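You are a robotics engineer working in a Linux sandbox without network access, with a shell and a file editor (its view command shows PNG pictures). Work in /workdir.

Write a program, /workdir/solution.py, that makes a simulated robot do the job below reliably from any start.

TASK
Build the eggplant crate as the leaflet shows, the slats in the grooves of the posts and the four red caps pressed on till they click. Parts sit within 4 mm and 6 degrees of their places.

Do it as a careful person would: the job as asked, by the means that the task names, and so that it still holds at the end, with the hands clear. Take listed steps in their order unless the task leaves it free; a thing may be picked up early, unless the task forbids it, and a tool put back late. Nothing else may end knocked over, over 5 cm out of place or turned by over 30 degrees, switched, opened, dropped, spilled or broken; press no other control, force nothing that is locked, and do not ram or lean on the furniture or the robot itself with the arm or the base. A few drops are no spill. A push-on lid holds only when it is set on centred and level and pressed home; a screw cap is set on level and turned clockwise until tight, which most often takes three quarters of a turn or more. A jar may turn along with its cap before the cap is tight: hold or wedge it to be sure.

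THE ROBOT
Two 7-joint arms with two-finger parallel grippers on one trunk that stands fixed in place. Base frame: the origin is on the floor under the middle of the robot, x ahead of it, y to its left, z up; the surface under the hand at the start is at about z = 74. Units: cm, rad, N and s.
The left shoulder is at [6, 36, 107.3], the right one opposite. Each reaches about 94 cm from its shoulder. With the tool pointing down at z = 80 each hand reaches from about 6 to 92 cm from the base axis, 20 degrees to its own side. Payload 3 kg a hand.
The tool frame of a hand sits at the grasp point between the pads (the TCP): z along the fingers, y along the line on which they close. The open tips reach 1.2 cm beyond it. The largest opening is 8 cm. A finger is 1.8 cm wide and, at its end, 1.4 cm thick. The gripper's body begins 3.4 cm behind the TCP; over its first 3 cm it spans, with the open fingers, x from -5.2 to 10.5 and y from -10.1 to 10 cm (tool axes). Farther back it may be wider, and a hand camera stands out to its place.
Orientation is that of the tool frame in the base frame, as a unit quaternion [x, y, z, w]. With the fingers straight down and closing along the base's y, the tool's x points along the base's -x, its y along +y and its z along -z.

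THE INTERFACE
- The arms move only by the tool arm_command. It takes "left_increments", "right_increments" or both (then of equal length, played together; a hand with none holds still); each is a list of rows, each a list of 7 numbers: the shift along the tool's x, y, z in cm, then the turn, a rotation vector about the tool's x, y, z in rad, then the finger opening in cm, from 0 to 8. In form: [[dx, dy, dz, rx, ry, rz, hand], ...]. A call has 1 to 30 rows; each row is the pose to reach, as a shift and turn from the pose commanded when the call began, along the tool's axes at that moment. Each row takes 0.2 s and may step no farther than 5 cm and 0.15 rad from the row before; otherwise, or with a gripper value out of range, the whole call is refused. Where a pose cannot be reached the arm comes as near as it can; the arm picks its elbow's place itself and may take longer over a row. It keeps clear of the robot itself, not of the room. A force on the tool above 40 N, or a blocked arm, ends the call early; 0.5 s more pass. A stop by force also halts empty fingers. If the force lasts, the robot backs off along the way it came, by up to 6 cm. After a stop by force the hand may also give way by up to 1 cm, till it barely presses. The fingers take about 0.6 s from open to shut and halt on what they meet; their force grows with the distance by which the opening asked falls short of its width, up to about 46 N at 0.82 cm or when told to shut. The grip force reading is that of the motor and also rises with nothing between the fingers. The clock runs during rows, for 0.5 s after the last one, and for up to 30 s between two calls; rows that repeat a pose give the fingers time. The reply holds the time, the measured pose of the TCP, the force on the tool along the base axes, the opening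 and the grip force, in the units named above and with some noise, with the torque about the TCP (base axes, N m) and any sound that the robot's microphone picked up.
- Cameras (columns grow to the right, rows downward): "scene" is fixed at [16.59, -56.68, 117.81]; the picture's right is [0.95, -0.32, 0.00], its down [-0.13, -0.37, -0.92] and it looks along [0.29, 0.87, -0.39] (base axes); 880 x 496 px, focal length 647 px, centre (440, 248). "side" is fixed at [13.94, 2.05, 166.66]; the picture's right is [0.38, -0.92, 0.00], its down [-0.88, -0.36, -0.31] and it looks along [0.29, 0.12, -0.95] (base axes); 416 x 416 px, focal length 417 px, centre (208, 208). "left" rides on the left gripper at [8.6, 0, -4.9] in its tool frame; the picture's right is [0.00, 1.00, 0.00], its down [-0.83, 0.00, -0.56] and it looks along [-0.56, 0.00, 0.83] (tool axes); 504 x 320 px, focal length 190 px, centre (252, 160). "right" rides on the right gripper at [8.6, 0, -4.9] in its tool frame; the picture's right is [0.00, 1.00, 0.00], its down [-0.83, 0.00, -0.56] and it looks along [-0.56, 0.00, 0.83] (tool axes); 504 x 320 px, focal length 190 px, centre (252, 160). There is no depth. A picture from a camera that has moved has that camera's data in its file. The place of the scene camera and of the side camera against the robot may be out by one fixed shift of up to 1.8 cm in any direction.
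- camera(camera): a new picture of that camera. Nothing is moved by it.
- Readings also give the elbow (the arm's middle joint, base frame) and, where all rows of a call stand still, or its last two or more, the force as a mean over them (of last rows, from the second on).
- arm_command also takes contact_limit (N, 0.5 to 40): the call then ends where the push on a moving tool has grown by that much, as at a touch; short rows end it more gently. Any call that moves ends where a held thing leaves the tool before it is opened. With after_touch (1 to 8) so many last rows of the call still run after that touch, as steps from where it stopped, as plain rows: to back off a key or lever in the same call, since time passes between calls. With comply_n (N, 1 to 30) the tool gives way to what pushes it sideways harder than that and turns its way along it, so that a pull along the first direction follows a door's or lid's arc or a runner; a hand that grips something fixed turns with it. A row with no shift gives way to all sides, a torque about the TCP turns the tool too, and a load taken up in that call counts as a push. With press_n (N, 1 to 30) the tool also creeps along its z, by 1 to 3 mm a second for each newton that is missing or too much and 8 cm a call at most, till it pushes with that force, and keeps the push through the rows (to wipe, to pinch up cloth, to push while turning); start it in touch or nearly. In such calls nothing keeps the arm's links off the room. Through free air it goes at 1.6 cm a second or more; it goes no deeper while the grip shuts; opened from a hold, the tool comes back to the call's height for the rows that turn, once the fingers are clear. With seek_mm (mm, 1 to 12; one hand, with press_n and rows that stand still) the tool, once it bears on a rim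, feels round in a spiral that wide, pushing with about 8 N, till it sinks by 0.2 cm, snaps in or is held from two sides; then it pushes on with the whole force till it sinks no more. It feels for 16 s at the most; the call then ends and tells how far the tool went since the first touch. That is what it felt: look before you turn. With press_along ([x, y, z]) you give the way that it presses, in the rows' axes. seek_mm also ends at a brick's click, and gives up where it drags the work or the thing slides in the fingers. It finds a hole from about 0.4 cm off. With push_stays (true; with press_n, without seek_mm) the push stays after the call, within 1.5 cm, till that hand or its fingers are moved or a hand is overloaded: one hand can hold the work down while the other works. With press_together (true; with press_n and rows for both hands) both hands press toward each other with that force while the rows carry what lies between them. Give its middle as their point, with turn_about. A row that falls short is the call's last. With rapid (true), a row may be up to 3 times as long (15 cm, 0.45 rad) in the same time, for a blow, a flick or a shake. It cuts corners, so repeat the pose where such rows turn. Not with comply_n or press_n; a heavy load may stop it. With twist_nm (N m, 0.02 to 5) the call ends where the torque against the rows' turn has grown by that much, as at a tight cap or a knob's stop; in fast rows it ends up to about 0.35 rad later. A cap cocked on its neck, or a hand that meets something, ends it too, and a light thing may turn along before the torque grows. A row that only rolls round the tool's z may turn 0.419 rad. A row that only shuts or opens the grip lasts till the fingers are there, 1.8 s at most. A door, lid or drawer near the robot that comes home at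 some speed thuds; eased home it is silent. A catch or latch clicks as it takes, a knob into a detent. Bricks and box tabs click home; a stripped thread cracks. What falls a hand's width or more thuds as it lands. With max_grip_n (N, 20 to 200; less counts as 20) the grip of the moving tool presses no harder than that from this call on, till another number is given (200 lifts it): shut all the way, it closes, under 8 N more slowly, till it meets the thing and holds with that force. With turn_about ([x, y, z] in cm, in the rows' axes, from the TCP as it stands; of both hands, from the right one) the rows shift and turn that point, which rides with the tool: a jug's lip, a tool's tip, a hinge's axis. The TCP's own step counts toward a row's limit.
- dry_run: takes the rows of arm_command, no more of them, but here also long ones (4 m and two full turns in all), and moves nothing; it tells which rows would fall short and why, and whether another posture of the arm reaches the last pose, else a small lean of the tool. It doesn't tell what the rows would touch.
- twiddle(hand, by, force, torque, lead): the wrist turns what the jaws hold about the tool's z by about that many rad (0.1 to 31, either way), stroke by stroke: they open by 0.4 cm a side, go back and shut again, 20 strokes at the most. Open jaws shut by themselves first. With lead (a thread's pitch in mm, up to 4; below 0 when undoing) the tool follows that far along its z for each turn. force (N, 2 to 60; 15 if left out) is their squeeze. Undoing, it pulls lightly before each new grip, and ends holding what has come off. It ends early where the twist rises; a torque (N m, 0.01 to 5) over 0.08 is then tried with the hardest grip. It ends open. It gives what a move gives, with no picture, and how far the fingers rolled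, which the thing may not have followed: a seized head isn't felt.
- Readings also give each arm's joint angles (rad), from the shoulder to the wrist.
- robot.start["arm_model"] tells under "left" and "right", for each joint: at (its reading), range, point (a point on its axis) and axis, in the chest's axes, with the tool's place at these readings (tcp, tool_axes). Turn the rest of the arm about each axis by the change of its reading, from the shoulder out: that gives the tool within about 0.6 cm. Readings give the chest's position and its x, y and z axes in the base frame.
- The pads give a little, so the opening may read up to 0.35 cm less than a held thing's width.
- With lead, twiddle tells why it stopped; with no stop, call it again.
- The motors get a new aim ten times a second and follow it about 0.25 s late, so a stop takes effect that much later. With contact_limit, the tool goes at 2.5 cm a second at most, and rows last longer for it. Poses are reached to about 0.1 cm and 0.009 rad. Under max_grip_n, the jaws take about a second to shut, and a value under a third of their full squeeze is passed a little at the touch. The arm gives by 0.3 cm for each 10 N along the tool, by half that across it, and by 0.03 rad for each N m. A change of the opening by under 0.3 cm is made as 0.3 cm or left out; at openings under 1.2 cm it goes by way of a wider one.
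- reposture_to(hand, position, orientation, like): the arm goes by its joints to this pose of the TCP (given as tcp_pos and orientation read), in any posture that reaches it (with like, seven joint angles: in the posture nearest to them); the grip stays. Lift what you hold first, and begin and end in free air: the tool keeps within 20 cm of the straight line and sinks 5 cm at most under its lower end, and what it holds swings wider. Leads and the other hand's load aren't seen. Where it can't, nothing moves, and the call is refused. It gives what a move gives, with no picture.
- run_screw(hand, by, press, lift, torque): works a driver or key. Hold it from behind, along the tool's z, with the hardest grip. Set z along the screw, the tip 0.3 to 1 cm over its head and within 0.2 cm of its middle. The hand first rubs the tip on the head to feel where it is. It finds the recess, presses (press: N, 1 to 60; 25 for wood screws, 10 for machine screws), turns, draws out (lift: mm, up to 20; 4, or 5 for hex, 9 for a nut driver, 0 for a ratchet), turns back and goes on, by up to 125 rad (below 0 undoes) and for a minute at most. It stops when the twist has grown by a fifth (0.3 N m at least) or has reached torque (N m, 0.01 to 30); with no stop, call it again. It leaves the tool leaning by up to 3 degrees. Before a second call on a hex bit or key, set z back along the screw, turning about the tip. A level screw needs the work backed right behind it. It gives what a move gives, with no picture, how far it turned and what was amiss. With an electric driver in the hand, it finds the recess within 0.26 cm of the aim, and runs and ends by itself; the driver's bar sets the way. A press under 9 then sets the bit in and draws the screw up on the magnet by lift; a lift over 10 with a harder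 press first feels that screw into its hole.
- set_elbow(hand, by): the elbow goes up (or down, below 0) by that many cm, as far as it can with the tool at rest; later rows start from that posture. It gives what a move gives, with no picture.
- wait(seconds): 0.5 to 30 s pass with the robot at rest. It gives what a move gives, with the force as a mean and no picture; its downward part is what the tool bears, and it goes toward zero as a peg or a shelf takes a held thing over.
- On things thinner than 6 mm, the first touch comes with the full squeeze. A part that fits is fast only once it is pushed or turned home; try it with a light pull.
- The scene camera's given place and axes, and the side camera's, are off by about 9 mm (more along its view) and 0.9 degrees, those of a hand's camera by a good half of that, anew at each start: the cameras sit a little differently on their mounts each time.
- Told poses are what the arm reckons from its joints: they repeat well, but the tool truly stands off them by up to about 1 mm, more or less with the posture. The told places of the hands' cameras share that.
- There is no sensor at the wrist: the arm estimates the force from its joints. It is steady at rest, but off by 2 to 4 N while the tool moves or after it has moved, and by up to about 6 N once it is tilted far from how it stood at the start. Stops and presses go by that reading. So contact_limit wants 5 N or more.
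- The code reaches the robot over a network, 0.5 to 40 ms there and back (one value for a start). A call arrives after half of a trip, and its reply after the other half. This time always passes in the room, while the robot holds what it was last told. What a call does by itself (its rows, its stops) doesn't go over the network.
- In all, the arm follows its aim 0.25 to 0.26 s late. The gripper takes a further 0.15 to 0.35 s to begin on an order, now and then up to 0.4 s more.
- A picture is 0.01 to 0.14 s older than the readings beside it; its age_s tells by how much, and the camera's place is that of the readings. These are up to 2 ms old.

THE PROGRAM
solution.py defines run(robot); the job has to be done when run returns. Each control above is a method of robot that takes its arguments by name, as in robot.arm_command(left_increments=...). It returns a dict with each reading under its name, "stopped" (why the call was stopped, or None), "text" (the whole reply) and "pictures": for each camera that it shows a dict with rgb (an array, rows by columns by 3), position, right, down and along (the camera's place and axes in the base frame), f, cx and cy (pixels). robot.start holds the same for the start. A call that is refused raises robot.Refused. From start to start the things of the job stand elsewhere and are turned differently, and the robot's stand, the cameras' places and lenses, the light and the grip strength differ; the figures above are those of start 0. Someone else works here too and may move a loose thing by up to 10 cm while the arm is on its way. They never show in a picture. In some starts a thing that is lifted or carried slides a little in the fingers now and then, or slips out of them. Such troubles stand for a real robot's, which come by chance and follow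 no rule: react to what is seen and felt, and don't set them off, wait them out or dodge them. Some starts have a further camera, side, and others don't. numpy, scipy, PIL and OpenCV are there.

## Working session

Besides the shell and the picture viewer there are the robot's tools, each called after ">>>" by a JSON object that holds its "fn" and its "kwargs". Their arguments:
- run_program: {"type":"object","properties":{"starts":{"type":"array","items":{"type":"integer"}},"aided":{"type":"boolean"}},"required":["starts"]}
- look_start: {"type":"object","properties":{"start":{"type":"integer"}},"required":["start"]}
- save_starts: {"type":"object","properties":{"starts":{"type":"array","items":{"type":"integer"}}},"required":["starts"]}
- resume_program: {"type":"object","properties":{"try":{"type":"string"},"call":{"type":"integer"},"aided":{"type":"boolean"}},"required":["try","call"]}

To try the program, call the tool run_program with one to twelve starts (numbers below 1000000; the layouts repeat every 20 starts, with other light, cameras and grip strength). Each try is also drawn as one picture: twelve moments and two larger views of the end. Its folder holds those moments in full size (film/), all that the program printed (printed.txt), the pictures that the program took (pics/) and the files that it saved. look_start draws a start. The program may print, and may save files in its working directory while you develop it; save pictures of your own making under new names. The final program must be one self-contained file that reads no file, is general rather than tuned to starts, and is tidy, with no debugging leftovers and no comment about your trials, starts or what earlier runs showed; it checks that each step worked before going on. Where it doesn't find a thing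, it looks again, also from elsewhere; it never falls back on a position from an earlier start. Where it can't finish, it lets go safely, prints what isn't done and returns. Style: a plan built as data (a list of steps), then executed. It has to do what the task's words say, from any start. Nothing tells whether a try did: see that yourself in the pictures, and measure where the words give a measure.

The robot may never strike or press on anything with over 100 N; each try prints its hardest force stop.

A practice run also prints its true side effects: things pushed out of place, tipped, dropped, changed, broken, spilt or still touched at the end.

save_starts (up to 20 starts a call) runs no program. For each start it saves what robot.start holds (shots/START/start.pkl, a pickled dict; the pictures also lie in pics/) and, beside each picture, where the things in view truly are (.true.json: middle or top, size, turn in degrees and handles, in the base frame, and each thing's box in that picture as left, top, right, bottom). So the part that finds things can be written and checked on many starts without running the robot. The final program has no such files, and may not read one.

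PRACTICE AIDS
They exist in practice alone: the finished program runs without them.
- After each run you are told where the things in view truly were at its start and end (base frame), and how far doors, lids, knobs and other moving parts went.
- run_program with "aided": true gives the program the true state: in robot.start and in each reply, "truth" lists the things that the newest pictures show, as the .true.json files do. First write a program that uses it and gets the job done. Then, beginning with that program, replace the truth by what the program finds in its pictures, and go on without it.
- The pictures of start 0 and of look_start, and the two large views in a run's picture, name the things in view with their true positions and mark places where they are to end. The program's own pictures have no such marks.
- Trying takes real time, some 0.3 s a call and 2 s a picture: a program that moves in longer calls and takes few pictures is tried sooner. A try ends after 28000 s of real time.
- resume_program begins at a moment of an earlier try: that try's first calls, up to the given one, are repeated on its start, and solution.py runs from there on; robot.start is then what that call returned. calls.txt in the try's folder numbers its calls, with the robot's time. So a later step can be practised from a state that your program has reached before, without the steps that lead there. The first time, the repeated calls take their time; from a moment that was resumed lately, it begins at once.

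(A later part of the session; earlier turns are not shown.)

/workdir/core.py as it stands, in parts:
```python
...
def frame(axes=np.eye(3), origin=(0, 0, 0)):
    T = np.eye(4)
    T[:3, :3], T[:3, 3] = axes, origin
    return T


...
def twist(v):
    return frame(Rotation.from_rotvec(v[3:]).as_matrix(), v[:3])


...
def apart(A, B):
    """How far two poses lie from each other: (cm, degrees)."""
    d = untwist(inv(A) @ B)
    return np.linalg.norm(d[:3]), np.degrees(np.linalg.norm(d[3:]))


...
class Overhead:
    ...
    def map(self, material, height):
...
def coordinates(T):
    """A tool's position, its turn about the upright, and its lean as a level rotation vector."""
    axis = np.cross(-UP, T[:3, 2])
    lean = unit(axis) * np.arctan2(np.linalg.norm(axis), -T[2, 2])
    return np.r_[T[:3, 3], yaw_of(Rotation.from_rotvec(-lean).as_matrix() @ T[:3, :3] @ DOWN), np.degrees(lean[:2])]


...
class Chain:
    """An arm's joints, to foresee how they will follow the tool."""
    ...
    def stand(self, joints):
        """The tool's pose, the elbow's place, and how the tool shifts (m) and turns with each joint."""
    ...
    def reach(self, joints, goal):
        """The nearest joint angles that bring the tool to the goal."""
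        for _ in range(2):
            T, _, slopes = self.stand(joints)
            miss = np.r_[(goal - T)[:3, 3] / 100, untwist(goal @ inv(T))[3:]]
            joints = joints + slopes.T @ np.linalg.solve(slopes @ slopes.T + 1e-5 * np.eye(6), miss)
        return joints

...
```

```bash
cd /workdir && cat > t43.py <<'EOF'
from dev import *
import sys
def rows_to_poses(aim,rows): return [aim@twist(np.array(r[:6])) for r in rows]
def pose_of(r,s='left'): return frame(Rotation.from_quat(r[s+'_orientation']).as_matrix(), r[s+'_tcp_pos'])
def cases(d):
    start,tape=pickle.load(open(d+'/tape.pkl','rb'));ch=Chain(start,'left');prev=start
    for k,(n,kw,r) in enumerate(tape):
        if n=='arm_command' and 'left_increments' in kw:
            yield k+1,ch,np.array(prev['left_joint angles']),rows_to_poses(pose_of(prev),kw['left_increments']),r
        if 'left_joint angles' in r: prev=r
if __name__=='__main__':
    for k,ch,q,poses,r in cases('runs/020_start41'):
        if k==376:
            print(q.round(2),ch.low.round(2),ch.high.round(2))
            for i,T in enumerate(poses):
                q=ch.reach(q,T);print(i+1,np.round(coordinates(T)).tolist(),q.round(2),ch.stand(q)[1].round(1))
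            print(r['left_joint angles'],r['left_elbow'])
EOF
python t43.py; sed -n 373,377p runs/020_start41/calls.txt
```

```text
[ 1.56  0.61 -0.62  2.15  0.2   0.4  -2.36] [-2.86 -1.73 -2.86  0.1  -2.86 -0.58 -3.65] [2.86 1.73 2.86 3.04 2.86 3.12 2.08]
1 [44.0, -9.0, 82.0, 176.0, 4.0, -15.0] [ 1.56  0.61 -0.62  2.15  0.2   0.4  -2.36] [ 11.1  12.4 129.3]
2 [43.0, -7.0, 83.0, -180.0, 4.0, -14.0] [ 1.59  0.56 -0.66  2.2   0.21  0.41 -2.31] [ 10.7  13.6 130.6]
3 [43.0, -6.0, 84.0, -175.0, 4.0, -14.0] [ 1.62  0.51 -0.71  2.25  0.22  0.42 -2.25] [ 10.3  14.9 131.8]
4 [43.0, -5.0, 86.0, -170.0, 4.0, -13.0] [ 1.66  0.46 -0.76  2.29  0.21  0.44 -2.19] [  9.9  16.3 133. ]
5 [43.0, -3.0, 87.0, -165.0, 3.0, -12.0] [ 1.71  0.4  -0.83  2.33  0.2   0.46 -2.12] [  9.6  17.8 134.2]
6 [43.0, -2.0, 89.0, -160.0, 3.0, -11.0] [ 1.77  0.35 -0.9   2.37  0.17  0.48 -2.04] [  9.3  19.5 135.3]
7 [43.0, -0.0, 90.0, -155.0, 3.0, -11.0] [ 1.83  0.28 -0.99  2.4   0.12  0.51 -1.95] [  9.2  21.5 136.4]
8 [42.0, 1.0, 91.0, -149.0, 3.0, -10.0] [ 1.9   0.22 -1.09  2.44  0.08  0.52 -1.84] [  9.4  23.5 137.3]
9 [42.0, 3.0, 91.0, -142.0, 3.0, -8.0] [ 1.97  0.16 -1.19  2.49  0.02  0.53 -1.71] [  9.9  25.6 138. ]
10 [42.0, 5.0, 91.0, -136.0, 3.0, -7.0] [ 2.06  0.08 -1.32  2.53 -0.08  0.53 -1.55] [ 10.8  28.1 138.6]
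11 [42.0, 7.0, 92.0, -129.0, 3.0, -6.0] [ 2.09 -0.11 -1.41  2.56 -0.41  0.57 -1.23] [ 14.2  34.  138.8]
12 [41.0, 9.0, 92.0, -122.0, 2.0, -5.0] [ 1.95 -0.19 -1.32  2.59 -0.49  0.61 -1.09] [ 14.9  36.8 138.7]
13 [41.0, 11.0, 92.0, -115.0, 2.0, -4.0] [ 1.84 -0.25 -1.25  2.62 -0.54  0.64 -0.97] [ 15.   39.2 138.5]
14 [41.0, 13.0, 92.0, -108.0, 2.0, -3.0] [ 1.74 -0.31 -1.2   2.65 -0.58  0.67 -0.87] [ 14.7  41.4 138.3]
15 [40.0, 15.0, 92.0, -101.0, 2.0, -2.0] [ 1.65 -0.36 -1.15  2.68 -0.6   0.69 -0.77] [ 14.1  43.3 138.1]
16 [40.0, 17.0, 92.0, -94.0, 2.0, -1.0] [ 1.57 -0.39 -1.12  2.7  -0.61  0.72 -0.69] [ 13.4  44.9 137.8]
17 [40.0, 19.0, 92.0, -88.0, 2.0, 0.0] [ 1.49 -0.43 -1.1   2.73 -0.62  0.73 -0.61] [ 12.6  46.2 137.6]
18 [40.0, 21.0, 92.0, -81.0, 1.0, 1.0] [ 1.42 -0.45 -1.08  2.75 -0.62  0.75 -0.53] [ 11.6  47.4 137.4]
19 [39.0, 23.0, 92.0, -74.0, 1.0, 3.0] [ 1.35 -0.48 -1.07  2.77 -0.63  0.77 -0.46] [ 10.6  48.4 137.2]
20 [39.0, 25.0, 92.0, -67.0, 1.0, 4.0] [ 1.28 -0.5  -1.06  2.79 -0.63  0.8  -0.39] [  9.6  49.2 136.9]
21 [39.0, 27.0, 92.0, -60.0, 1.0, 5.0] [ 1.22 -0.52 -1.05  2.8  -0.63  0.82 -0.32] [  8.5  49.9 136.8]
22 [39.0, 28.0, 91.0, -53.0, 1.0, 6.0] [ 1.16 -0.53 -1.05  2.81 -0.62  0.84 -0.26] [  7.5  50.2 136.7]
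23 [40.0, 28.0, 91.0, -47.0, 1.0, 7.0] [ 1.2  -0.47 -1.08  2.76 -0.55  0.83 -0.19] [  8.8  48.6 137.3]
24 [42.0, 28.0, 91.0, -40.0, 1.0, 8.0] [ 1.28 -0.38 -1.13  2.7  -0.45  0.81 -0.14] [ 10.7  46.2 138. ]
25 [44.0, 27.0, 91.0, -33.0, 0.0, 9.0] [ 1.37 -0.28 -1.19  2.63 -0.33  0.81 -0.11] [ 12.3  43.4 138.5]
26 [46.0, 27.0, 91.0, -26.0, 0.0, 10.0] [ 1.48 -0.17 -1.28  2.57 -0.17  0.81 -0.1 ] [ 13.6  39.7 138.8]
27 [47.0, 26.0, 91.0, -19.0, 0.0, 11.0] [ 1.63  0.05 -1.4   2.49  0.12  0.84 -0.2 ] [ 13.9  32.6 138.8]
28 [49.0, 25.0, 91.0, -12.0, -0.0, 13.0] [ 1.57  0.34 -1.34  2.4   0.47  0.95 -0.33] [ 14.   23.8 136.5]
[1.555, -0.328, -1.068, 2.697, -0.543, 0.67, -0.794] [13.11, 42.51, 138.51]
373 715.2 s arm_command
374 716.2 s reposture_to
375 717.1 s reposture_to
376 721.7 s arm_command
377 722.7 s arm_command
```

```bash
cd /workdir && cat > t44.py <<'EOF'
from t43 import *
out=[]
for d in sorted(glob.glob('runs/020_*')):
    for k,ch,q0,poses,r in cases(d):
        if len(poses)<8 or r['stopped'] or 'out of reach' in r['text'] or apart(poses[0],poses[-1])[0]<8: continue
        n=np.linalg.svd(ch.stand(q0)[2])[2][-1];ys=[];m=9
        for e in (0,-0.12,0.12):
            q=ch.reach(q0+e*n,ch.stand(q0)[0])
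            for T in poses: q=ch.reach(q,T);m=min(m,abs(q[1])) if e==0 else m
            ys.append(ch.stand(q)[1][1])
        out.append((r['left_elbow'][1]-ys[0],r['left_elbow'][1]-max(ys),r['left_elbow'][1],d[9:],k,len(poses),m))
a=np.array([o[:2] for o in out]);print(len(out),np.percentile(a,[1,50,90,99,100],axis=0).round(1).T)
for o in sorted(out,key=lambda o:-o[0])[:14]: print([round(x,2) if isinstance(x,float) else x for x in map(lambda x:float(x) if isinstance(x,np.floating) else x,o)])
EOF
python t44.py 2>&1 | tail -20
```

```text
655 [[ -4.2  -0.    0.2   1.5  16.2]
 [-20.2  -0.7  -0.2   0.1   3.1]]
[16.19, 0.0, 39.7, 'start45', 569, 12, 0.06]
[3.8, 3.09, 46.52, 'start3', 568, 23, 0.1]
[3.05, 2.02, 18.68, 'start45', 531, 28, 0.46]
[2.73, 1.57, 42.6, 'start51', 479, 28, 0.02]
[2.59, 1.44, 42.4, 'start51', 563, 28, 0.02]
[2.06, -8.76, 24.81, 'start46', 623, 28, 0.23]
[1.93, 1.48, 40.51, 'start45', 408, 25, 0.24]
[1.2, -20.27, 25.88, 'start3', 402, 24, 0.04]
[0.92, -0.34, 24.31, 'start51', 483, 11, 0.09]
[0.75, -0.5, 24.2, 'start51', 567, 11, 0.09]
[0.69, -0.55, 27.3, 'start3', 170, 16, 0.03]
[0.6, -1.19, 26.49, 'start46', 994, 24, 0.39]
[0.55, -1.05, 27.31, 'start46', 937, 28, 0.02]
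[0.54, -1.13, 25.1, 'start0', 369, 28, 0.46]
```

```bash
cd /workdir && wc -l parts/*.py && cat parts/e_arm.py
```

```text
   154 parts/a_geometry.py
   141 parts/b_kit.py
   332 parts/c_vision.py
   116 parts/d_search.py
   370 parts/e_arm.py
   234 parts/f_plan.py
   741 parts/g_job.py
  2088 total


# ------------------------------------------------------------------ room to move

def skin(pieces, spacing):
    """Points all over the surface of convex pieces."""
    points = []
    for piece in pieces:
        for a, b, c in piece[ConvexHull(piece).simplices]:
            n = int(np.linalg.norm([b - a, c - a, c - b], axis=1).max() / spacing * 1.5) + 1
            u, v = np.array([(i, j) for i in range(n + 1) for j in range(n + 1 - i)]).T / n
            points.append(a + np.outer(u, b - a) + np.outer(v, c - a))
    points = np.vstack(points)
    return np.vstack([*pieces, points[np.unique(np.round(points / spacing), axis=0, return_index=True)[1]]])


BODY_SKIN = np.vstack([skin(HAND_BODY[:4], 0.5), skin(HAND_BODY[4:], 1.2)])


@lru_cache(maxsize=None)
def hand_skin(opening):
    return np.vstack([BODY_SKIN, skin(finger_pieces(opening), 0.3)])


class Relief:
    """The heights of the table and of what stands on it, and the wall beside it."""
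    CELL, ORIGIN, SIZE = 0.125, np.array([5.0, -55.0]), (880, 1080)

    def __init__(self, things, wall, level=TABLE):
        self.wall, self.widened = wall, {}
        self.heights = np.full(self.SIZE, level, np.float32)
        for thing in things:
            for piece, planes in zip(thing.shape.pieces, thing.shape.faces):
                self.add(apply(thing.pose, piece), planes @ inv(thing.pose))

    def cells(self, points):
        return np.clip(np.round((points[:, :2] - self.ORIGIN) / self.CELL).astype(int), 0, np.subtract(self.SIZE, 1))

    def add(self, corners, planes):
        cells = self.cells(corners)
        low, high = cells.min(0), cells.max(0) + 1
        inside = np.zeros(high - low, np.uint8)
        cv2.fillConvexPoly(inside, cv2.convexHull((cells - low)[:, ::-1].astype(np.int32)), 1)
        x, y = (self.ORIGIN[k] + self.CELL * np.arange(low[k], high[k]) for k in (0, 1))
        top = np.full(inside.shape, corners[:, 2].max())
        for a, b, c, d in planes[planes[:, 2] > 0.45]:
            top = np.minimum(top, -(d + a * x[:, None] + b * y) / c)
        patch = self.heights[low[0]:high[0], low[1]:high[1]]
        np.maximum(patch, top * inside, out=patch, casting='unsafe')

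    def rise(self, points, margin):
        """How far the points must rise to be over everything within the margin beside them; below 0 if they are."""
        if margin not in self.widened:
            size = 2 * int(round(margin / self.CELL)) + 1
            self.widened[margin] = cv2.dilate(self.heights, cv2.getStructuringElement(cv2.MORPH_ELLIPSE, (size, size)))
        return (self.widened[margin][tuple(self.cells(points).T)] - points[:, 2]).max()

    def buries(self, thing):
        """Whether something lies on top of the thing."""
        own = cv2.erode(Relief([thing], self.wall).heights, np.ones((3, 3)))
        return ((own > TABLE) & (self.heights > own + 0.3)).sum() > 30

    def free_spots(self, radius, edge, count=3):
        """Places on the table with this much room, far from all that is tall, where the left hand works with ease."""
        low, tall = (distance_transform_edt(self.heights[::4, ::4] < TABLE + z) * 4 * self.CELL for z in (0.1, 4))
        grid = self.ORIGIN + 4 * self.CELL * np.moveaxis(np.indices(low.shape), 0, -1)
        to_wall = self.wall[2] - grid @ self.wall[:2]
        room = np.minimum.reduce([low, to_wall, WORK_WIDTH - to_wall, grid[..., 0] - edge])
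        merit = np.minimum(room - radius, 3) + np.minimum(np.minimum(tall, to_wall), 13)
        merit -= 0.5 * np.maximum(abs(np.linalg.norm(grid - (6, 36), axis=2) - 52) - 14, 0) + 100 * (room < radius)
        for _ in range(count):
            spot = grid[np.unravel_index(merit.argmax(), merit.shape)]
            if merit.max() > -10:
                yield spot
            merit[np.linalg.norm(grid - spot, axis=2) < 6] = -100

    def wall_gap(self, points):
        return (self.wall[2] - points[:, :2] @ self.wall[:2]).min()


# ------------------------------------------------------------------ the arms

class Trouble(Exception):
    """A step did not go as planned."""


def tool_pose(x, y, z, yaw=0.0, pitch=0.0, roll=0.0):
    """Fingers down; at yaw 0 they close along y, with the camera toward the robot. Pitch raises the camera's side."""
    return frame(Rotation.from_euler('ZYX', (yaw, pitch, roll), degrees=True).as_matrix() @ DOWN, (x, y, z))


def raised(T, by):
    return shift(z=by) @ T


def coordinates(T):
    """A tool's position, its turn about the upright, and its lean as a level rotation vector."""
    axis = np.cross(-UP, T[:3, 2])
    lean = unit(axis) * np.arctan2(np.linalg.norm(axis), -T[2, 2])
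    return np.r_[T[:3, 3], yaw_of(Rotation.from_rotvec(-lean).as_matrix() @ T[:3, :3] @ DOWN), np.degrees(lean[:2])]


def pose_at(c):
    return frame(Rotation.from_rotvec((*c[4:], 0), degrees=True).as_matrix(), c[:3]) @ tool_pose(0, 0, 0, c[3])


def spaced(stops, step):
    """Coordinates on straight lines through the stops, no more than step and 8 degrees apart."""
    moves = np.diff(stops, axis=0)
    rows = np.maximum(np.linalg.norm(moves[:, :3], axis=1) / step, (abs(moves[:, 3]) + np.linalg.norm(moves[:, 4:], axis=1)) / 8)
    rows = np.r_[0, np.cumsum(rows + 1e-6)]
    marks = np.linspace(0, rows[-1], int(rows[-1]) + 2)
    return np.array([np.interp(marks, rows, column) for column in np.transpose(stops)]).T


def line(start, goal, step=4.0):
    a, b = coordinates(start), coordinates(goal)
    b[3] = a[3] + wrap(b[3] - a[3])
    return [pose_at(c) for c in spaced([a, b], step)[1:]]


def arch(heights):
    """The lowest arch over a row of heights."""
    k = np.arange(len(heights))
    corners = sorted(i for i in ConvexHull(np.c_[[*k, 0, k[-1]], [*heights, 0, 0]]).vertices if i < len(k))
    return np.interp(k, corners, np.take(heights, corners))


class Chain:
    """An arm's joints, to foresee how they will follow the tool."""

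    def __init__(self, start, side):
        model, chest = start['arm_model'][side], frame(np.transpose(start['chest axes']), start['chest position'])
        self.zero, (self.low, self.high) = np.array(model['at']), np.transpose(model['range'])
        self.points, self.axes = apply(chest, model['point']), unit(model['axis'] @ chest[:3, :3].T)
        self.tool = chest @ frame(np.transpose(model['tool_axes']), model['tcp'])

    def stand(self, joints):
        """The tool's pose, the elbow's place, and how the tool shifts (m) and turns with each joint."""
        T, points, axes = np.eye(4), [], []
        for R, point, axis in zip(Rotation.from_rotvec(self.axes * (joints - self.zero)[:, None]).as_matrix(), self.points, self.axes):
            points.append(apply(T, point))
            axes.append(T[:3, :3] @ axis)
            T = T @ frame(R, point - R @ point)
        T = T @ self.tool
        return T, points[3], np.c_[np.cross(axes, T[:3, 3] - points) / 100, axes].T

    def reach(self, joints, goal):
        """The nearest joint angles that bring the tool to the goal."""
        for _ in range(2):
            T, _, slopes = self.stand(joints)
            miss = np.r_[(goal - T)[:3, 3] / 100, untwist(goal @ inv(T))[3:]]
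            joints = joints + slopes.T @ np.linalg.solve(slopes @ slopes.T + 1e-5 * np.eye(6), miss)
        return joints

    def elbow_room(self, joints, wall):
        """1 or more with the elbow well clear of the wall and the trunk, 0 near either."""
        elbow = self.stand(joints)[1]
        return min((wall[2] - elbow[:2] @ wall[:2] - 12.2) / 3, (abs(elbow[1]) + max(elbow[0], 0) - 18) / 5)

    def comfort(self, joints, wall):
        """1 or more in an easy posture, 0 near a joint's end, with the wrist straight, or without room for the elbow."""
        return min((np.minimum(joints - self.low, self.high - joints).min() - 0.04) / 0.2, (joints[3] - 0.55) / 0.2,
                   (abs(joints[5]) - 0.08) / 0.2, self.elbow_room(joints, wall))

    def least_comfort(self, joints, poses, wall):
        """The least comfort on the way through the poses, not counting the way out of an awkward start."""
        start, least = self.comfort(joints, wall), 1.0
        for T in poses:
            joints = self.reach(joints, T)
            now = self.comfort(joints, wall)
            start = max(start, min(now, 1.0))
            least = min(least, now if now < start - 0.1 or T is poses[-1] else 1.0)
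            if least < 0:
                break
        return least

    def swings(self, joints, wall):
        """Ways to swing the elbow with the tool at rest, as lists of postures, the shortest first."""
        tool, _, slopes = self.stand(joints)
        ways = {sign: ([joints], sign * np.linalg.svd(slopes)[2][-1]) for sign in SIGNS}
        least = min(self.elbow_room(joints, wall), 0.2)
        yield []
        for count, sign in itertools.product(range(1, 9), SIGNS):
            postures, before = ways[sign]
            way = np.linalg.svd(self.stand(postures[-1])[2])[2][-1]
            way = way * np.sign(way @ before)
            ways[sign] = postures + [self.reach(postures[-1] + 0.3 * way, tool)], way
            postures = ways[sign][0][1:]
            within = (np.clip(postures, self.low, self.high) == postures).all()
            if count % 2 == 0 and within and min(self.elbow_room(posture, wall) for posture in postures) >= least:
                yield postures


class Arm:
    UPPER_ARM, FOREARM, WRIST_DROP, WRIST_OFFSET = 32.66, 39.28, 20.7, 8.8

    def __init__(self, robot, side):
        self.robot, self.side, self.sign = robot, side, 1 if side == 'left' else -1
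        self.chain, self.lens = Chain(robot.start, side), Lens()
        self.load, self.hold, self.other = None, np.eye(4), None
        self.read(robot.start)
        self.aim, self.opening, self.heard, self.trail = self.pose, min(self.width, 8.0), '', []

    def read(self, reply):
        self.reply, self.width = reply, reply[self.side + '_grip_width']
        self.elbow, self.joints = np.array(reply[self.side + '_elbow']), np.array(reply[self.side + '_joint angles'])
        self.pose = frame(Rotation.from_quat(reply[self.side + '_orientation']).as_matrix(), reply[self.side + '_tcp_pos'])
        self.carry()
        if self.load and ('left the tool' in reply['text'] or self.width < 0.3):
            lost, self.load, self.aim = self.load, None, self.pose
            raise Trouble(f'the {lost.kind} slipped out of the fingers')

    def carry(self):
        if self.load:
            self.load.pose = self.pose @ self.hold

    @property
    def hand(self):
        return Thing('hand', self.pose, hand_shape(round(self.width, 1)))

    @property
    def downward(self):
        return (-self.aim[2, :3]).tolist()

    def look(self):
        view = View(self.robot.camera(camera=self.side)['pictures'][self.side], self.lens, self.width, self.other.hand)
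        self.pose = view.tool
        self.carry()
        return view

    def ease(self, T):
        """A quick guess at how well the arm gets to this pose with its elbow up: 1 with ease, 0 at its limit."""
        z = T[:3, 2]
        hub = T[:3, 3] - self.WRIST_DROP * z - self.chain.points[0]
        forearm = hub * (1, 1, 0)
        for _ in range(3):
            outward = unit(forearm - (forearm @ z) * z)
            wrist = hub - self.WRIST_OFFSET * outward
            reach, way = np.linalg.norm(wrist), unit(wrist)
            dip = np.arccos(np.clip((reach ** 2 + self.FOREARM ** 2 - self.UPPER_ARM ** 2) / (2 * reach * self.FOREARM), -1, 1)) + 0.21
            forearm = way * np.cos(dip) - unit(UP - way[2] * way) * np.sin(dip)
        low, high = self.chain.low[6], self.chain.high[6]
        roll = self.sign * np.arctan2(-outward @ T[:3, 1], -outward @ T[:3, 0])
        spare = (high - low) / 2 - abs((roll - (low + high) / 2 + np.pi) % (2 * np.pi) - np.pi)
        return min((reach - 22.0) / 4, (70.5 - reach) / 4, (np.arccos(forearm @ z) - 0.2) / 0.3, (spare - 0.2) / 0.5, 1.0)

    def rows(self, poses):
        return {self.side + '_increments': [[*map(float, untwist(inv(self.aim) @ T)), float(self.opening)] for T in poses]}

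    def allows(self, poses):
        """Whether the robot itself sees nothing against these poses."""
        return 'every row is in reach' in self.robot.dry_run(**self.rows(poses[::-1 - len(poses) // 30][::-1]))['text']

    def move(self, poses, opening=None, **options):
        """Goes through the poses. False if the arm stopped short."""
        self.opening, self.heard = self.opening if opening is None else opening, ''
        poses = list(poses) + [poses[-1]] * 2
        while poses:
            count = 28 if len(poses) > 30 else 30
            batch, poses = poses[:count], poses[count:]
            self.read(self.robot.arm_command(**self.rows(batch), **options))
            self.trail += [self.aim] + batch[:np.argmin([sum(apart(T, self.pose)) for T in batch])]
            self.heard += ' '.join(text for text in self.reply['text'].splitlines() if text.startswith('heard'))
            distance, angle = apart(batch[-1], self.pose)
            short = self.reply['stopped'] or 'out of reach' in self.reply['text']
            self.aim = self.pose if short or (not poses and (distance > 0.3 or angle > 1.0)) else batch[-1]
            if short:
                return False
        return True

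    def go(self, goal, step=4.0, **options):
        return self.move(line(self.aim, goal, step), **options)

    def retrace(self):
        """Goes back, with open fingers, to where its trail began, unless it holds something."""
        if self.load:
            return
        stops = [self.aim] + self.trail[::-1]
        poses = [T for a, b in zip(stops, stops[1:]) if sum(apart(a, b)) > 0.01 for T in line(a, b, 4.5)]
        arrived = not poses or self.move(poses, 8)
        self.trail = [] if arrived else stops[:np.argmin([sum(apart(T, self.pose)) for T in stops]):-1]
        if not arrived:
            raise Trouble(f'the {self.side} hand stopped on its way back')

    def reposture(self, goal, joints):
        position, orientation = goal[:3, 3].tolist(), Rotation.from_matrix(goal[:3, :3]).as_quat().tolist()
        try:
            self.read(self.robot.reposture_to(hand=self.side, position=position, orientation=orientation, like=joints.tolist()))
        except self.robot.Refused:
            raise Trouble(f'the {self.side} elbow cannot swing round') from None
        self.aim = self.pose
        if self.reply['stopped']:
            raise Trouble(f'the {self.side} elbow stopped on its way')

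    def true_to(self, goal):
        """The pose to ask for so that the tool, lagging as it does now, ends at the goal."""
        return goal @ inv(self.pose) @ self.aim

    def grip(self, opening):
        self.move([self.aim] * 3, opening)

    def outline(self, opening):
        """Points on the hand and on its load, in the tool frame."""
        if self.load:
            return np.vstack([hand_skin(round(self.width, 1)), apply(self.hold, self.load.shape.points)])
        return hand_skin(round(max(opening, self.width), 1))

    def gap_to_other(self, poses, opening):
        """How near this hand comes to the other hand, or to its forearm, at these poses."""
        other, points = self.other, self.outline(opening)[::7]
        points = np.vstack([apply(T, points) for T in poses])
        hand = cKDTree(apply(other.pose, other.outline(other.width)[::3])).query(points, distance_upper_bound=6)[0]
        forearm = cKDTree(np.linspace(apply(other.pose, (0, 0, -self.WRIST_DROP)), other.elbow, 20)).query(points)[0]
        return min(hand.min(), forearm.min() - 9)

    def paths(self, goal, ways):
        """Coordinates from here to the goal by each of the ways (lists of x, y), turning early or late and either way round."""
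        a, b = coordinates(self.aim), coordinates(goal)
        angle = wrap(b[3] - a[3])
        for stops, (begin, end), by in itertools.product(ways, ((0, 1), (0.3, 1), (0, 0.6), (0.45, 0.55)), (angle, angle - 360 * np.sign(angle))):
            if self.chain.low[6] - 1.5 < self.joints[6] + self.sign * np.radians(by) < self.chain.high[6] + 1.5:
                corners = np.array([a[:2], *stops, b[:2]])
                along = np.r_[0, np.cumsum(np.linalg.norm(np.diff(corners, axis=0), axis=1) + 1e-3)]
                marks = np.union1d(along / along[-1], (begin, end))
                places = [np.interp(marks * along[-1], along, column) for column in corners.T] + [a[2] + marks * (b[2] - a[2])]
                turns = a[3:] + np.outer(ramp(marks, begin, end), np.r_[by, b[4:] - a[4:]])
                yield spaced(np.c_[np.transpose(places), turns], 1.5)

    def route(self, goal, relief, opening, cruise=TABLE, ways=(), onward=0.0):
        """A way to the goal, just over everything, from which the arm can go on downward: (lift, elbow swing, poses) or None."""
        points, step = self.outline(opening), 2.0 if self.load else 3.5
        gap = min(1.0, *(relief.wall_gap(apply(T, points)) - 0.1 for T in (self.aim, goal)))
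        best = (0.0, None)
        for path in self.paths(goal, [*ways, [], [(48, 20 * self.sign)]]):
            outlines = [apply(pose_at(c), points) for c in path]
            if min(relief.wall_gap(outline) for outline in outlines) < gap:
                continue
            path[:, 2] = arch([max(cruise, c[2] + max(relief.rise(outline, 1.5) + 1.5, 0)) for c, outline in zip(path, outlines)])
            top, *poses = (pose_at(c) for c in spaced(path, step))
            lift = line(self.aim, top, step) + [top]
            poses += [poses[-1]] + line(poses[-1], goal, step)
            joints = self.joints
            for T in lift:
                joints = self.chain.reach(joints, T)
            for swing in self.chain.swings(joints, relief.wall):
                comfort = self.chain.least_comfort([joints, *swing][-1], poses + line(goal, raised(goal, -onward)), relief.wall)
                if comfort > best[0] and (swing or self.allows(lift + poses)):
                    best = comfort + 0.15, (lift, swing, poses)
                if best[0] > 0.75:
                    break
            if best[0] > 0.4:
                break
        return best[1]

    def follow(self, route, opening=None):
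        lift, swing, poses = route
        arrived = self.move(lift if swing else lift + poses, opening)
        if swing and arrived:
            for joints in swing:
                self.reposture(lift[-1], joints)
            arrived = self.move(lift[-1:] + poses)
        if not arrived:
            raise Trouble(f'the {self.side} hand stopped on its way')

    def travel(self, goal, relief, opening=None, **wishes):
        route = self.route(goal, relief, self.opening if opening is None else opening, **wishes)
        if route is None:
            raise Trouble(f'the {self.side} hand has no free way')
        self.follow(route, opening)
```

```bash
cd /workdir && cat parts/f_plan.py
```

```text
# ------------------------------------------------------------------ grips

def tightness(relief, points):
    """0 with room all round the points, more as it gets tight, infinite without room."""
    gap = relief.wall_gap(points)
    for cost, margin in ((0, 0.875), (1, 0.5), (3, 0.25)):
        if gap > margin and relief.rise(points, margin) < -0.2:
            return cost
    return np.inf


def strain(arm, pose, *heights):
    """What speaks against the arm's going to the pose and to these heights over it."""
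    lean = 180 - lean_of(pose)
    ease = min(arm.ease(raised(pose, height)) for height in (0, *heights)) if lean < 92 else 0
    return 3 * (1 - ease) + 0.08 * max(lean - 35, 0) if ease > 0.1 else np.inf


class Grip:
    """A way to take a thing. tool: the tool's pose in its frame; nudge: how the shutting fingers turn it first.

    A grip that isn't firm leaves the thing at some angle in the fingers. A shallow one needs the tips right down on what it lies on."""

    def __init__(self, tool, nudge, width, opening, cost, firm=True, shallow=False):
        self.tool, self.approach, self.width, self.opening = tool, nudge @ tool, width, round(opening, 1)
        self.cost, self.firm, self.shallow = cost, firm, shallow


def grips_from_above(width, opening, top, bite, along=(0,), across=(0,), yaws=(0, 180), pitches=range(-30, 31, 5), nudges=()):
    """Grips whose tips go as far as bite under the top. A nudge is (axis, degrees, extra opening)."""
    grips = []
    for x, y, yaw, pitch, (axis, angle, extra) in itertools.product(along, across, yaws, pitches, [('x', 0, 0), *nudges]):
        tips = 1.2 * np.cos(np.radians(pitch)) + 0.9 * abs(np.sin(np.radians(pitch)))
        cost = 0.25 * np.hypot(x, y) + 0.04 * abs(pitch - 5) + 4 * extra
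        grips.append(Grip(tool_pose(x, y, top - bite + tips, yaw, pitch), turn(axis, angle), width, opening + extra, cost))
    return sorted(grips, key=lambda grip: grip.cost)


LEANS = [('x', 5, 0.3), ('x', -5, 0.3)]

# The grips for things that stand as they should.
GRIPS = {
    'post': grips_from_above(2.4, 4.0, POST_HEIGHT, 2.6, yaws=QUARTERS),
    'long slat': grips_from_above(0.7, 1.9, SLAT_HEIGHT - 0.5, 1.8, (0, -2, 2, -4, 4, -6, 6), nudges=LEANS),
    'short slat': grips_from_above(0.7, 1.9, SLAT_HEIGHT - 0.5, 1.8, (0, -1, 1, -2, 2, -2.5, 2.5, -3, 3), nudges=LEANS),
    'divider': grips_from_above(0.7, 2.4, DIVIDER_HEIGHT, 2.0, (0, -2, 2)),
    'cap': grips_from_above(3.1, 4.6, CAP_HEIGHT, 1.3, yaws=QUARTERS, pitches=range(-30, 46, 5), nudges=[('z', 8, 0.3), ('z', -8, 0.3)]),
    'long rack': grips_from_above(1.0, 3.0, 2.07, 1.0, (-8.1, 8.1), (0, -3.4, 3.4), (90, 270), range(-20, 21, 10)),
    'short rack': grips_from_above(1.0, 3.0, 2.07, 1.0, (-4.8, 4.8), (-1.7, 1.7, -5.1, 5.1), (90, 270), range(-20, 21, 10)),
}


class Pinch:
    """Two opposite faces of a part, round a point between them. The fingers set them square if they are off by less than give."""

    def __init__(self, kind, axis, width, point, give=-1):
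        self.axis, self.width, self.point, self.give = np.eye(3)[axis], width, np.array(point, float), give
        grid = np.mgrid[-2.45:2.5:0.1, -2.45:2.5:0.1].reshape(2, -1).T @ np.delete(np.eye(3), axis, 0) + point
        self.faces = [face[SHAPES[kind].depth(face) > 0] for face in (grid + side * (width / 2 - 0.1) * self.axis for side in SIGNS)]

    def area(self, tool):
        """How much of the faces, in square cm, the pads of a tool at this pose would cover."""
        seen = [apply(inv(tool), face) for face in self.faces]
        return 0.01 * min(((abs(face[:, 0]) < 0.9) & (abs(face[:, 2] - 0.3) < 0.9)).sum() for face in seen)


def slat_pinches(kind, length):
    places = np.linspace(1.1 - length / 2, length / 2 - 1.1, int(length / 1.6))
    return [Pinch(kind, 1, 0.7, (x, 0, SLAT_HEIGHT / 2), 22) for x in places] + \
           [Pinch(kind, 2, 3.4 if abs(x) < length / 2 - 2.4 else SLAT_HEIGHT, (x, 0, SLAT_HEIGHT / 2)) for x in places]


PINCHES = {
    'post': [Pinch('post', axis, 2.4, (0, 0, z), 9) for axis in (0, 1) for z in (1.0, 3.0, 5.0, 7.0, 8.6)],
    'long slat': slat_pinches('long slat', LONG),
    'short slat': slat_pinches('short slat', SHORT),
    'divider': [Pinch('divider', 1, 0.7, (x, 0, z), 22) for x in (-4.4, -2, 0, 2, 4.4) for z in (1.2, 4.1, 7.0)],
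    'cap': [Pinch('cap', axis, 3.1, (0, 0, z), 9) for axis in (0, 1) for z in (0.2, 0.8, 1.45)] + [Pinch('cap', 2, CAP_HEIGHT, (0, 0, 0.78))],
}


def loose_grips(part, relief):
    """The grips that there is room for on a part that lies any way up. The relief includes the part."""
    grips, skews = [], (0, -8, 8, -25, 25, 45) if part.kind == 'cap' else (0, -8, 8)
    for pinch, side in itertools.product(PINCHES[part.kind], SIGNS):
        point, axis = apply(part.pose, pinch.point), part.pose[:3, :3] @ pinch.axis * side
        slope, yaw = np.degrees(np.arcsin(axis[2].clip(-1, 1))), np.degrees(np.arctan2(-axis[0], axis[1]))
        rolls = {round(slope - np.clip(slope, -less, less)) for less in (0, 8, 20, 50)}
        for roll, skew, pitch in itertools.product([roll for roll in rolls if abs(roll) < 35], skews, range(-60, 61, 10)):
            axes = turn('z', yaw + skew) @ turn('x', roll) @ turn('y', pitch) @ frame(DOWN)
            off = np.degrees(np.arccos(min(axes[:3, 1] @ axis, 1)))
            way = unit(UP - axes[2, 1] * axes[:3, 1])
            for extra in (1.3, 2.2, 3.2)[:1 + int(off > 5) + int(off > 15)] if off < 52 else ():
                opening = round(pinch.width + extra, 1)
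                rise = max(relief.rise(apply(shift(*point) @ axes, hand_skin(opening)), 0.25) + 0.22, 0)
                approach = inv(part.pose) @ shift(*(point + way * rise / way[2])) @ axes
                area = pinch.area(approach) if rise < 3.5 else 0
                if area > 0.25:
                    firm, middle = off <= pinch.give and area > 0.8, shift(*pinch.point)
                    nudge = middle @ twist(np.r_[0, 0, 0, np.cross(pinch.axis * side, approach[:3, 1]) * firm]) @ inv(middle)
                    cost = 0.2 * np.linalg.norm(point - part.middle) + 0.03 * abs(pitch) + 0.08 * (off + abs(roll)) + 3 * max(1.8 - area, 0)
                    grips.append(Grip(inv(nudge) @ approach, nudge, pinch.width, opening, cost, firm, rise > 0 and area < 1.2))
                    break
    return sorted(grips, key=lambda grip: grip.cost)


def lying(part):
    """The part as it would lie flat on the bare table."""
    axes = part.pose[:3, {'post': [0, 1], 'cap': [0, 1, 2]}.get(part.kind, [1])].T
    axis = max([*axes, *-axes], key=lambda axis: axis[2])
    pose = twist(np.r_[part.middle, unit(np.cross(axis, UP)) * np.arccos(min(axis[2], 1))]) @ shift(*-part.middle) @ part.pose
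    return Thing(part.kind, shift(z=TABLE - apply(pose, part.shape.corners)[:, 2].min()) @ pose)


def touches(part, alone):
    """Tool poses that set the fingertips on top of a part, the best first. alone: the part's own relief."""
    long_way = np.eye(3)[np.ptp(part.shape.corners, axis=0).argmax()] * (part.shape.radius - 2.6)
    for pitch, along, yaw in itertools.product((0, 20, -20, 40), (0, -0.8, 0.8), range(0, 360, 30)):
        spot = apply(part.pose, part.shape.middle + along * long_way) * (1, 1, 0)
        yield tool_pose(*spot[:2], alone.rise(spot[None], 1.5), yaw_of(part.pose) + yaw, pitch) @ shift(0.9 * np.sign(pitch), 0, -1.2)


def shortest_way(passable, arrived, step=1.5, most=24):
    """The fewest level shifts, each a step from the last, that lead over passable ones to one that has arrived."""
    ways = {(0, 0): []}
    queue = [(0, 0)]
    for cell in queue:
        if len(ways[cell]) > 1 and arrived(*np.multiply(cell, step)):
            return ways[cell]
        for move in sorted(itertools.product((-1, 0, 1), repeat=2), key=lambda move: np.hypot(*move)):
            near = cell[0] + move[0], cell[1] + move[1]
            if near not in ways and len(ways[cell]) < most:
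                ways[near] = ways[cell] + [shift(*np.multiply(near, step))]
                queue += [near] * bool(passable(*np.multiply(near, step)))
    return None


# ------------------------------------------------------------------ places for parts

class Seat:
    """The place of a part on a base: the floor, a rack or, with None, the table. entry: how far over it the part first meets that."""

    def __init__(self, name, kind, pose, entry, base='floor', posts=(), may_fall=0.0, turns=None, cost=0.0):
        self.name, self.kind, self.pose, self.entry, self.base = name, kind, pose, entry, base
        self.posts, self.may_fall, self.turns, self.cost = posts, may_fall, turns or ALIKE[kind], cost

    def ways_in(self, pose, tool):
        """Ways for the tool, from just over the seat at this pose till the part is caught in it; tool: its pose at the very end.

        A slat goes between the posts one end first, and leans on that post while the other end follows."""
        if len(self.posts) < 2:
            return [[raised(tool, self.entry + 0.25), raised(tool, max(self.entry - 0.6, 0))]]
        tilt = np.degrees(0.9 / np.ptp(SHAPES[self.kind].corners[:, 0]))
        stops = (-0.2, 0.75, tilt), (-0.2, 0, tilt), (0.2, 0, tilt), (0.2, -0.9, tilt), (0, -1.4, 0)
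        return [[pose @ shift(end * x, 0, self.entry + z) @ turn('y', end * angle) @ inv(pose) @ tool for x, z, angle in stops] for end in SIGNS]

    def release(self, relief, tool, opening):
        """What speaks against letting go with the tool at this pose, and how much higher it must stay for want of room."""
        best = (np.inf, 0.0)
        for height in np.arange(0, self.may_fall + 0.01, 0.4):
            if 2 * height < best[0]:
                best = min(best, (tightness(relief, apply(raised(tool, height), hand_skin(round(opening, 1)))) + 2 * height, height))
        return best


VICE = frame(np.array([(0, 0, 1), (1, 0, 0), (0, 1, 0)]).T, (47, 2, 99))


class Vice(Seat):
    """The right hand, held level and rolled by some degrees, as a place for a slat: it takes the slat's end, to turn it on edge."""

    def __init__(self, kind, roll):
        self.tool, corners = VICE @ turn('z', roll), SHAPES[kind].corners
        pose = self.tool @ turn('y', -90) @ shift(corners[:, 0].max() - 1.0, 0, -corners[:, 2].max() / 2)
        super().__init__('right hand', kind, pose, 0, None, cost=3)
        self.hand = cKDTree(apply(self.tool, hand_skin(2.6)))

    def release(self, relief, tool, opening):
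        gap = self.hand.query(apply(tool, hand_skin(round(opening, 1))[::3]), distance_upper_bound=3)[0].min()
        return (max(3 - gap, 0) + 0.06 * (180 - lean_of(tool)) if gap > 0.9 else np.inf), 0.0


def rack_seats(kind):
    entry, turns = (TENON, turns_of(kind, range(0, 360, 30))) if kind == 'post' else (1.3, None)
    return [Seat('rack', kind, place, entry, rack, turns=turns, cost=2)
            for rack, held in RACKS.items() if kind in dict(held) for _, place in held]


def table_seats(kind, spot):
    """Ways to lay a part down at a spot on the table, the more costly the farther it then is from standing as it should."""
    shape, seats = SHAPES[kind], []
    lies = {'post': [(90, 15)], 'cap': [(0, 0), (90, 10), (180, 25)]}.get(kind, [(0, 10), (90, 25)])
    for (tilt, cost), yaw in itertools.product(lies, range(0, 360, 30)):
        pose = turn('z', yaw) @ turn('y' if kind in ('post', 'cap') else 'x', tilt) @ shift(*-shape.middle)
        pose = shift(*spot, TABLE - apply(pose, shape.corners)[:, 2].min()) @ pose
        seats.append(Seat('table', kind, pose, 0.5, None, may_fall=0.8, turns=turns_of(kind, QUARTERS) if kind == 'post' else None, cost=cost))
    return seats


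def post_seat(a, b):
    yaw = {(-1, -1): 0, (1, -1): 90, (1, 1): 180, (-1, 1): -90}[a, b]
    return Seat(('post', a, b), 'post', upright(a * CORNER[0], b * CORNER[1], DECK, yaw), TENON)


def slat_seat(length, side, ring):
    kind, z = length + ' slat', ring * SLAT_HEIGHT
    pose = upright(0, side * CORNER[1], DECK + z) if length == 'long' else upright(side * CORNER[0], 0, DECK + z, 90)
    posts = [('post', end, side) if length == 'long' else ('post', side, end) for end in SIGNS]
    return Seat((kind, side, ring), kind, pose, POST_HEIGHT - z, posts=posts, may_fall=4.0 if ring == 0 else 0.0)


def cap_seat(a, b):
    pose = shift(a * CORNER[0], b * CORNER[1], DECK + POST_HEIGHT - CAP_DEPTH)
    return Seat(('cap', a, b), 'cap', pose, CAP_DEPTH, posts=[('post', a, b)])


# ------------------------------------------------------------------ the plan

CORNERS = list(itertools.product(SIGNS, SIGNS))

PLAN = [
    ('survey',),
    *(('fit_part', post_seat(*corner)) for corner in CORNERS),
    *(('fit_part', slat_seat(length, side, ring)) for ring in (0, 1) for length in ('long', 'short') for side in SIGNS),
    ('fit_part', Seat(('divider',), 'divider', upright(0, 0, DECK, 90), POST_HEIGHT)),
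    ('restore_racks',),
    *(('fit_part', cap_seat(*corner)) for corner in CORNERS),
    ('clear_hands',),
]

SEATS = [step[1] for step in PLAN if step[0] == 'fit_part']
MAX_MISHAPS = 10
```

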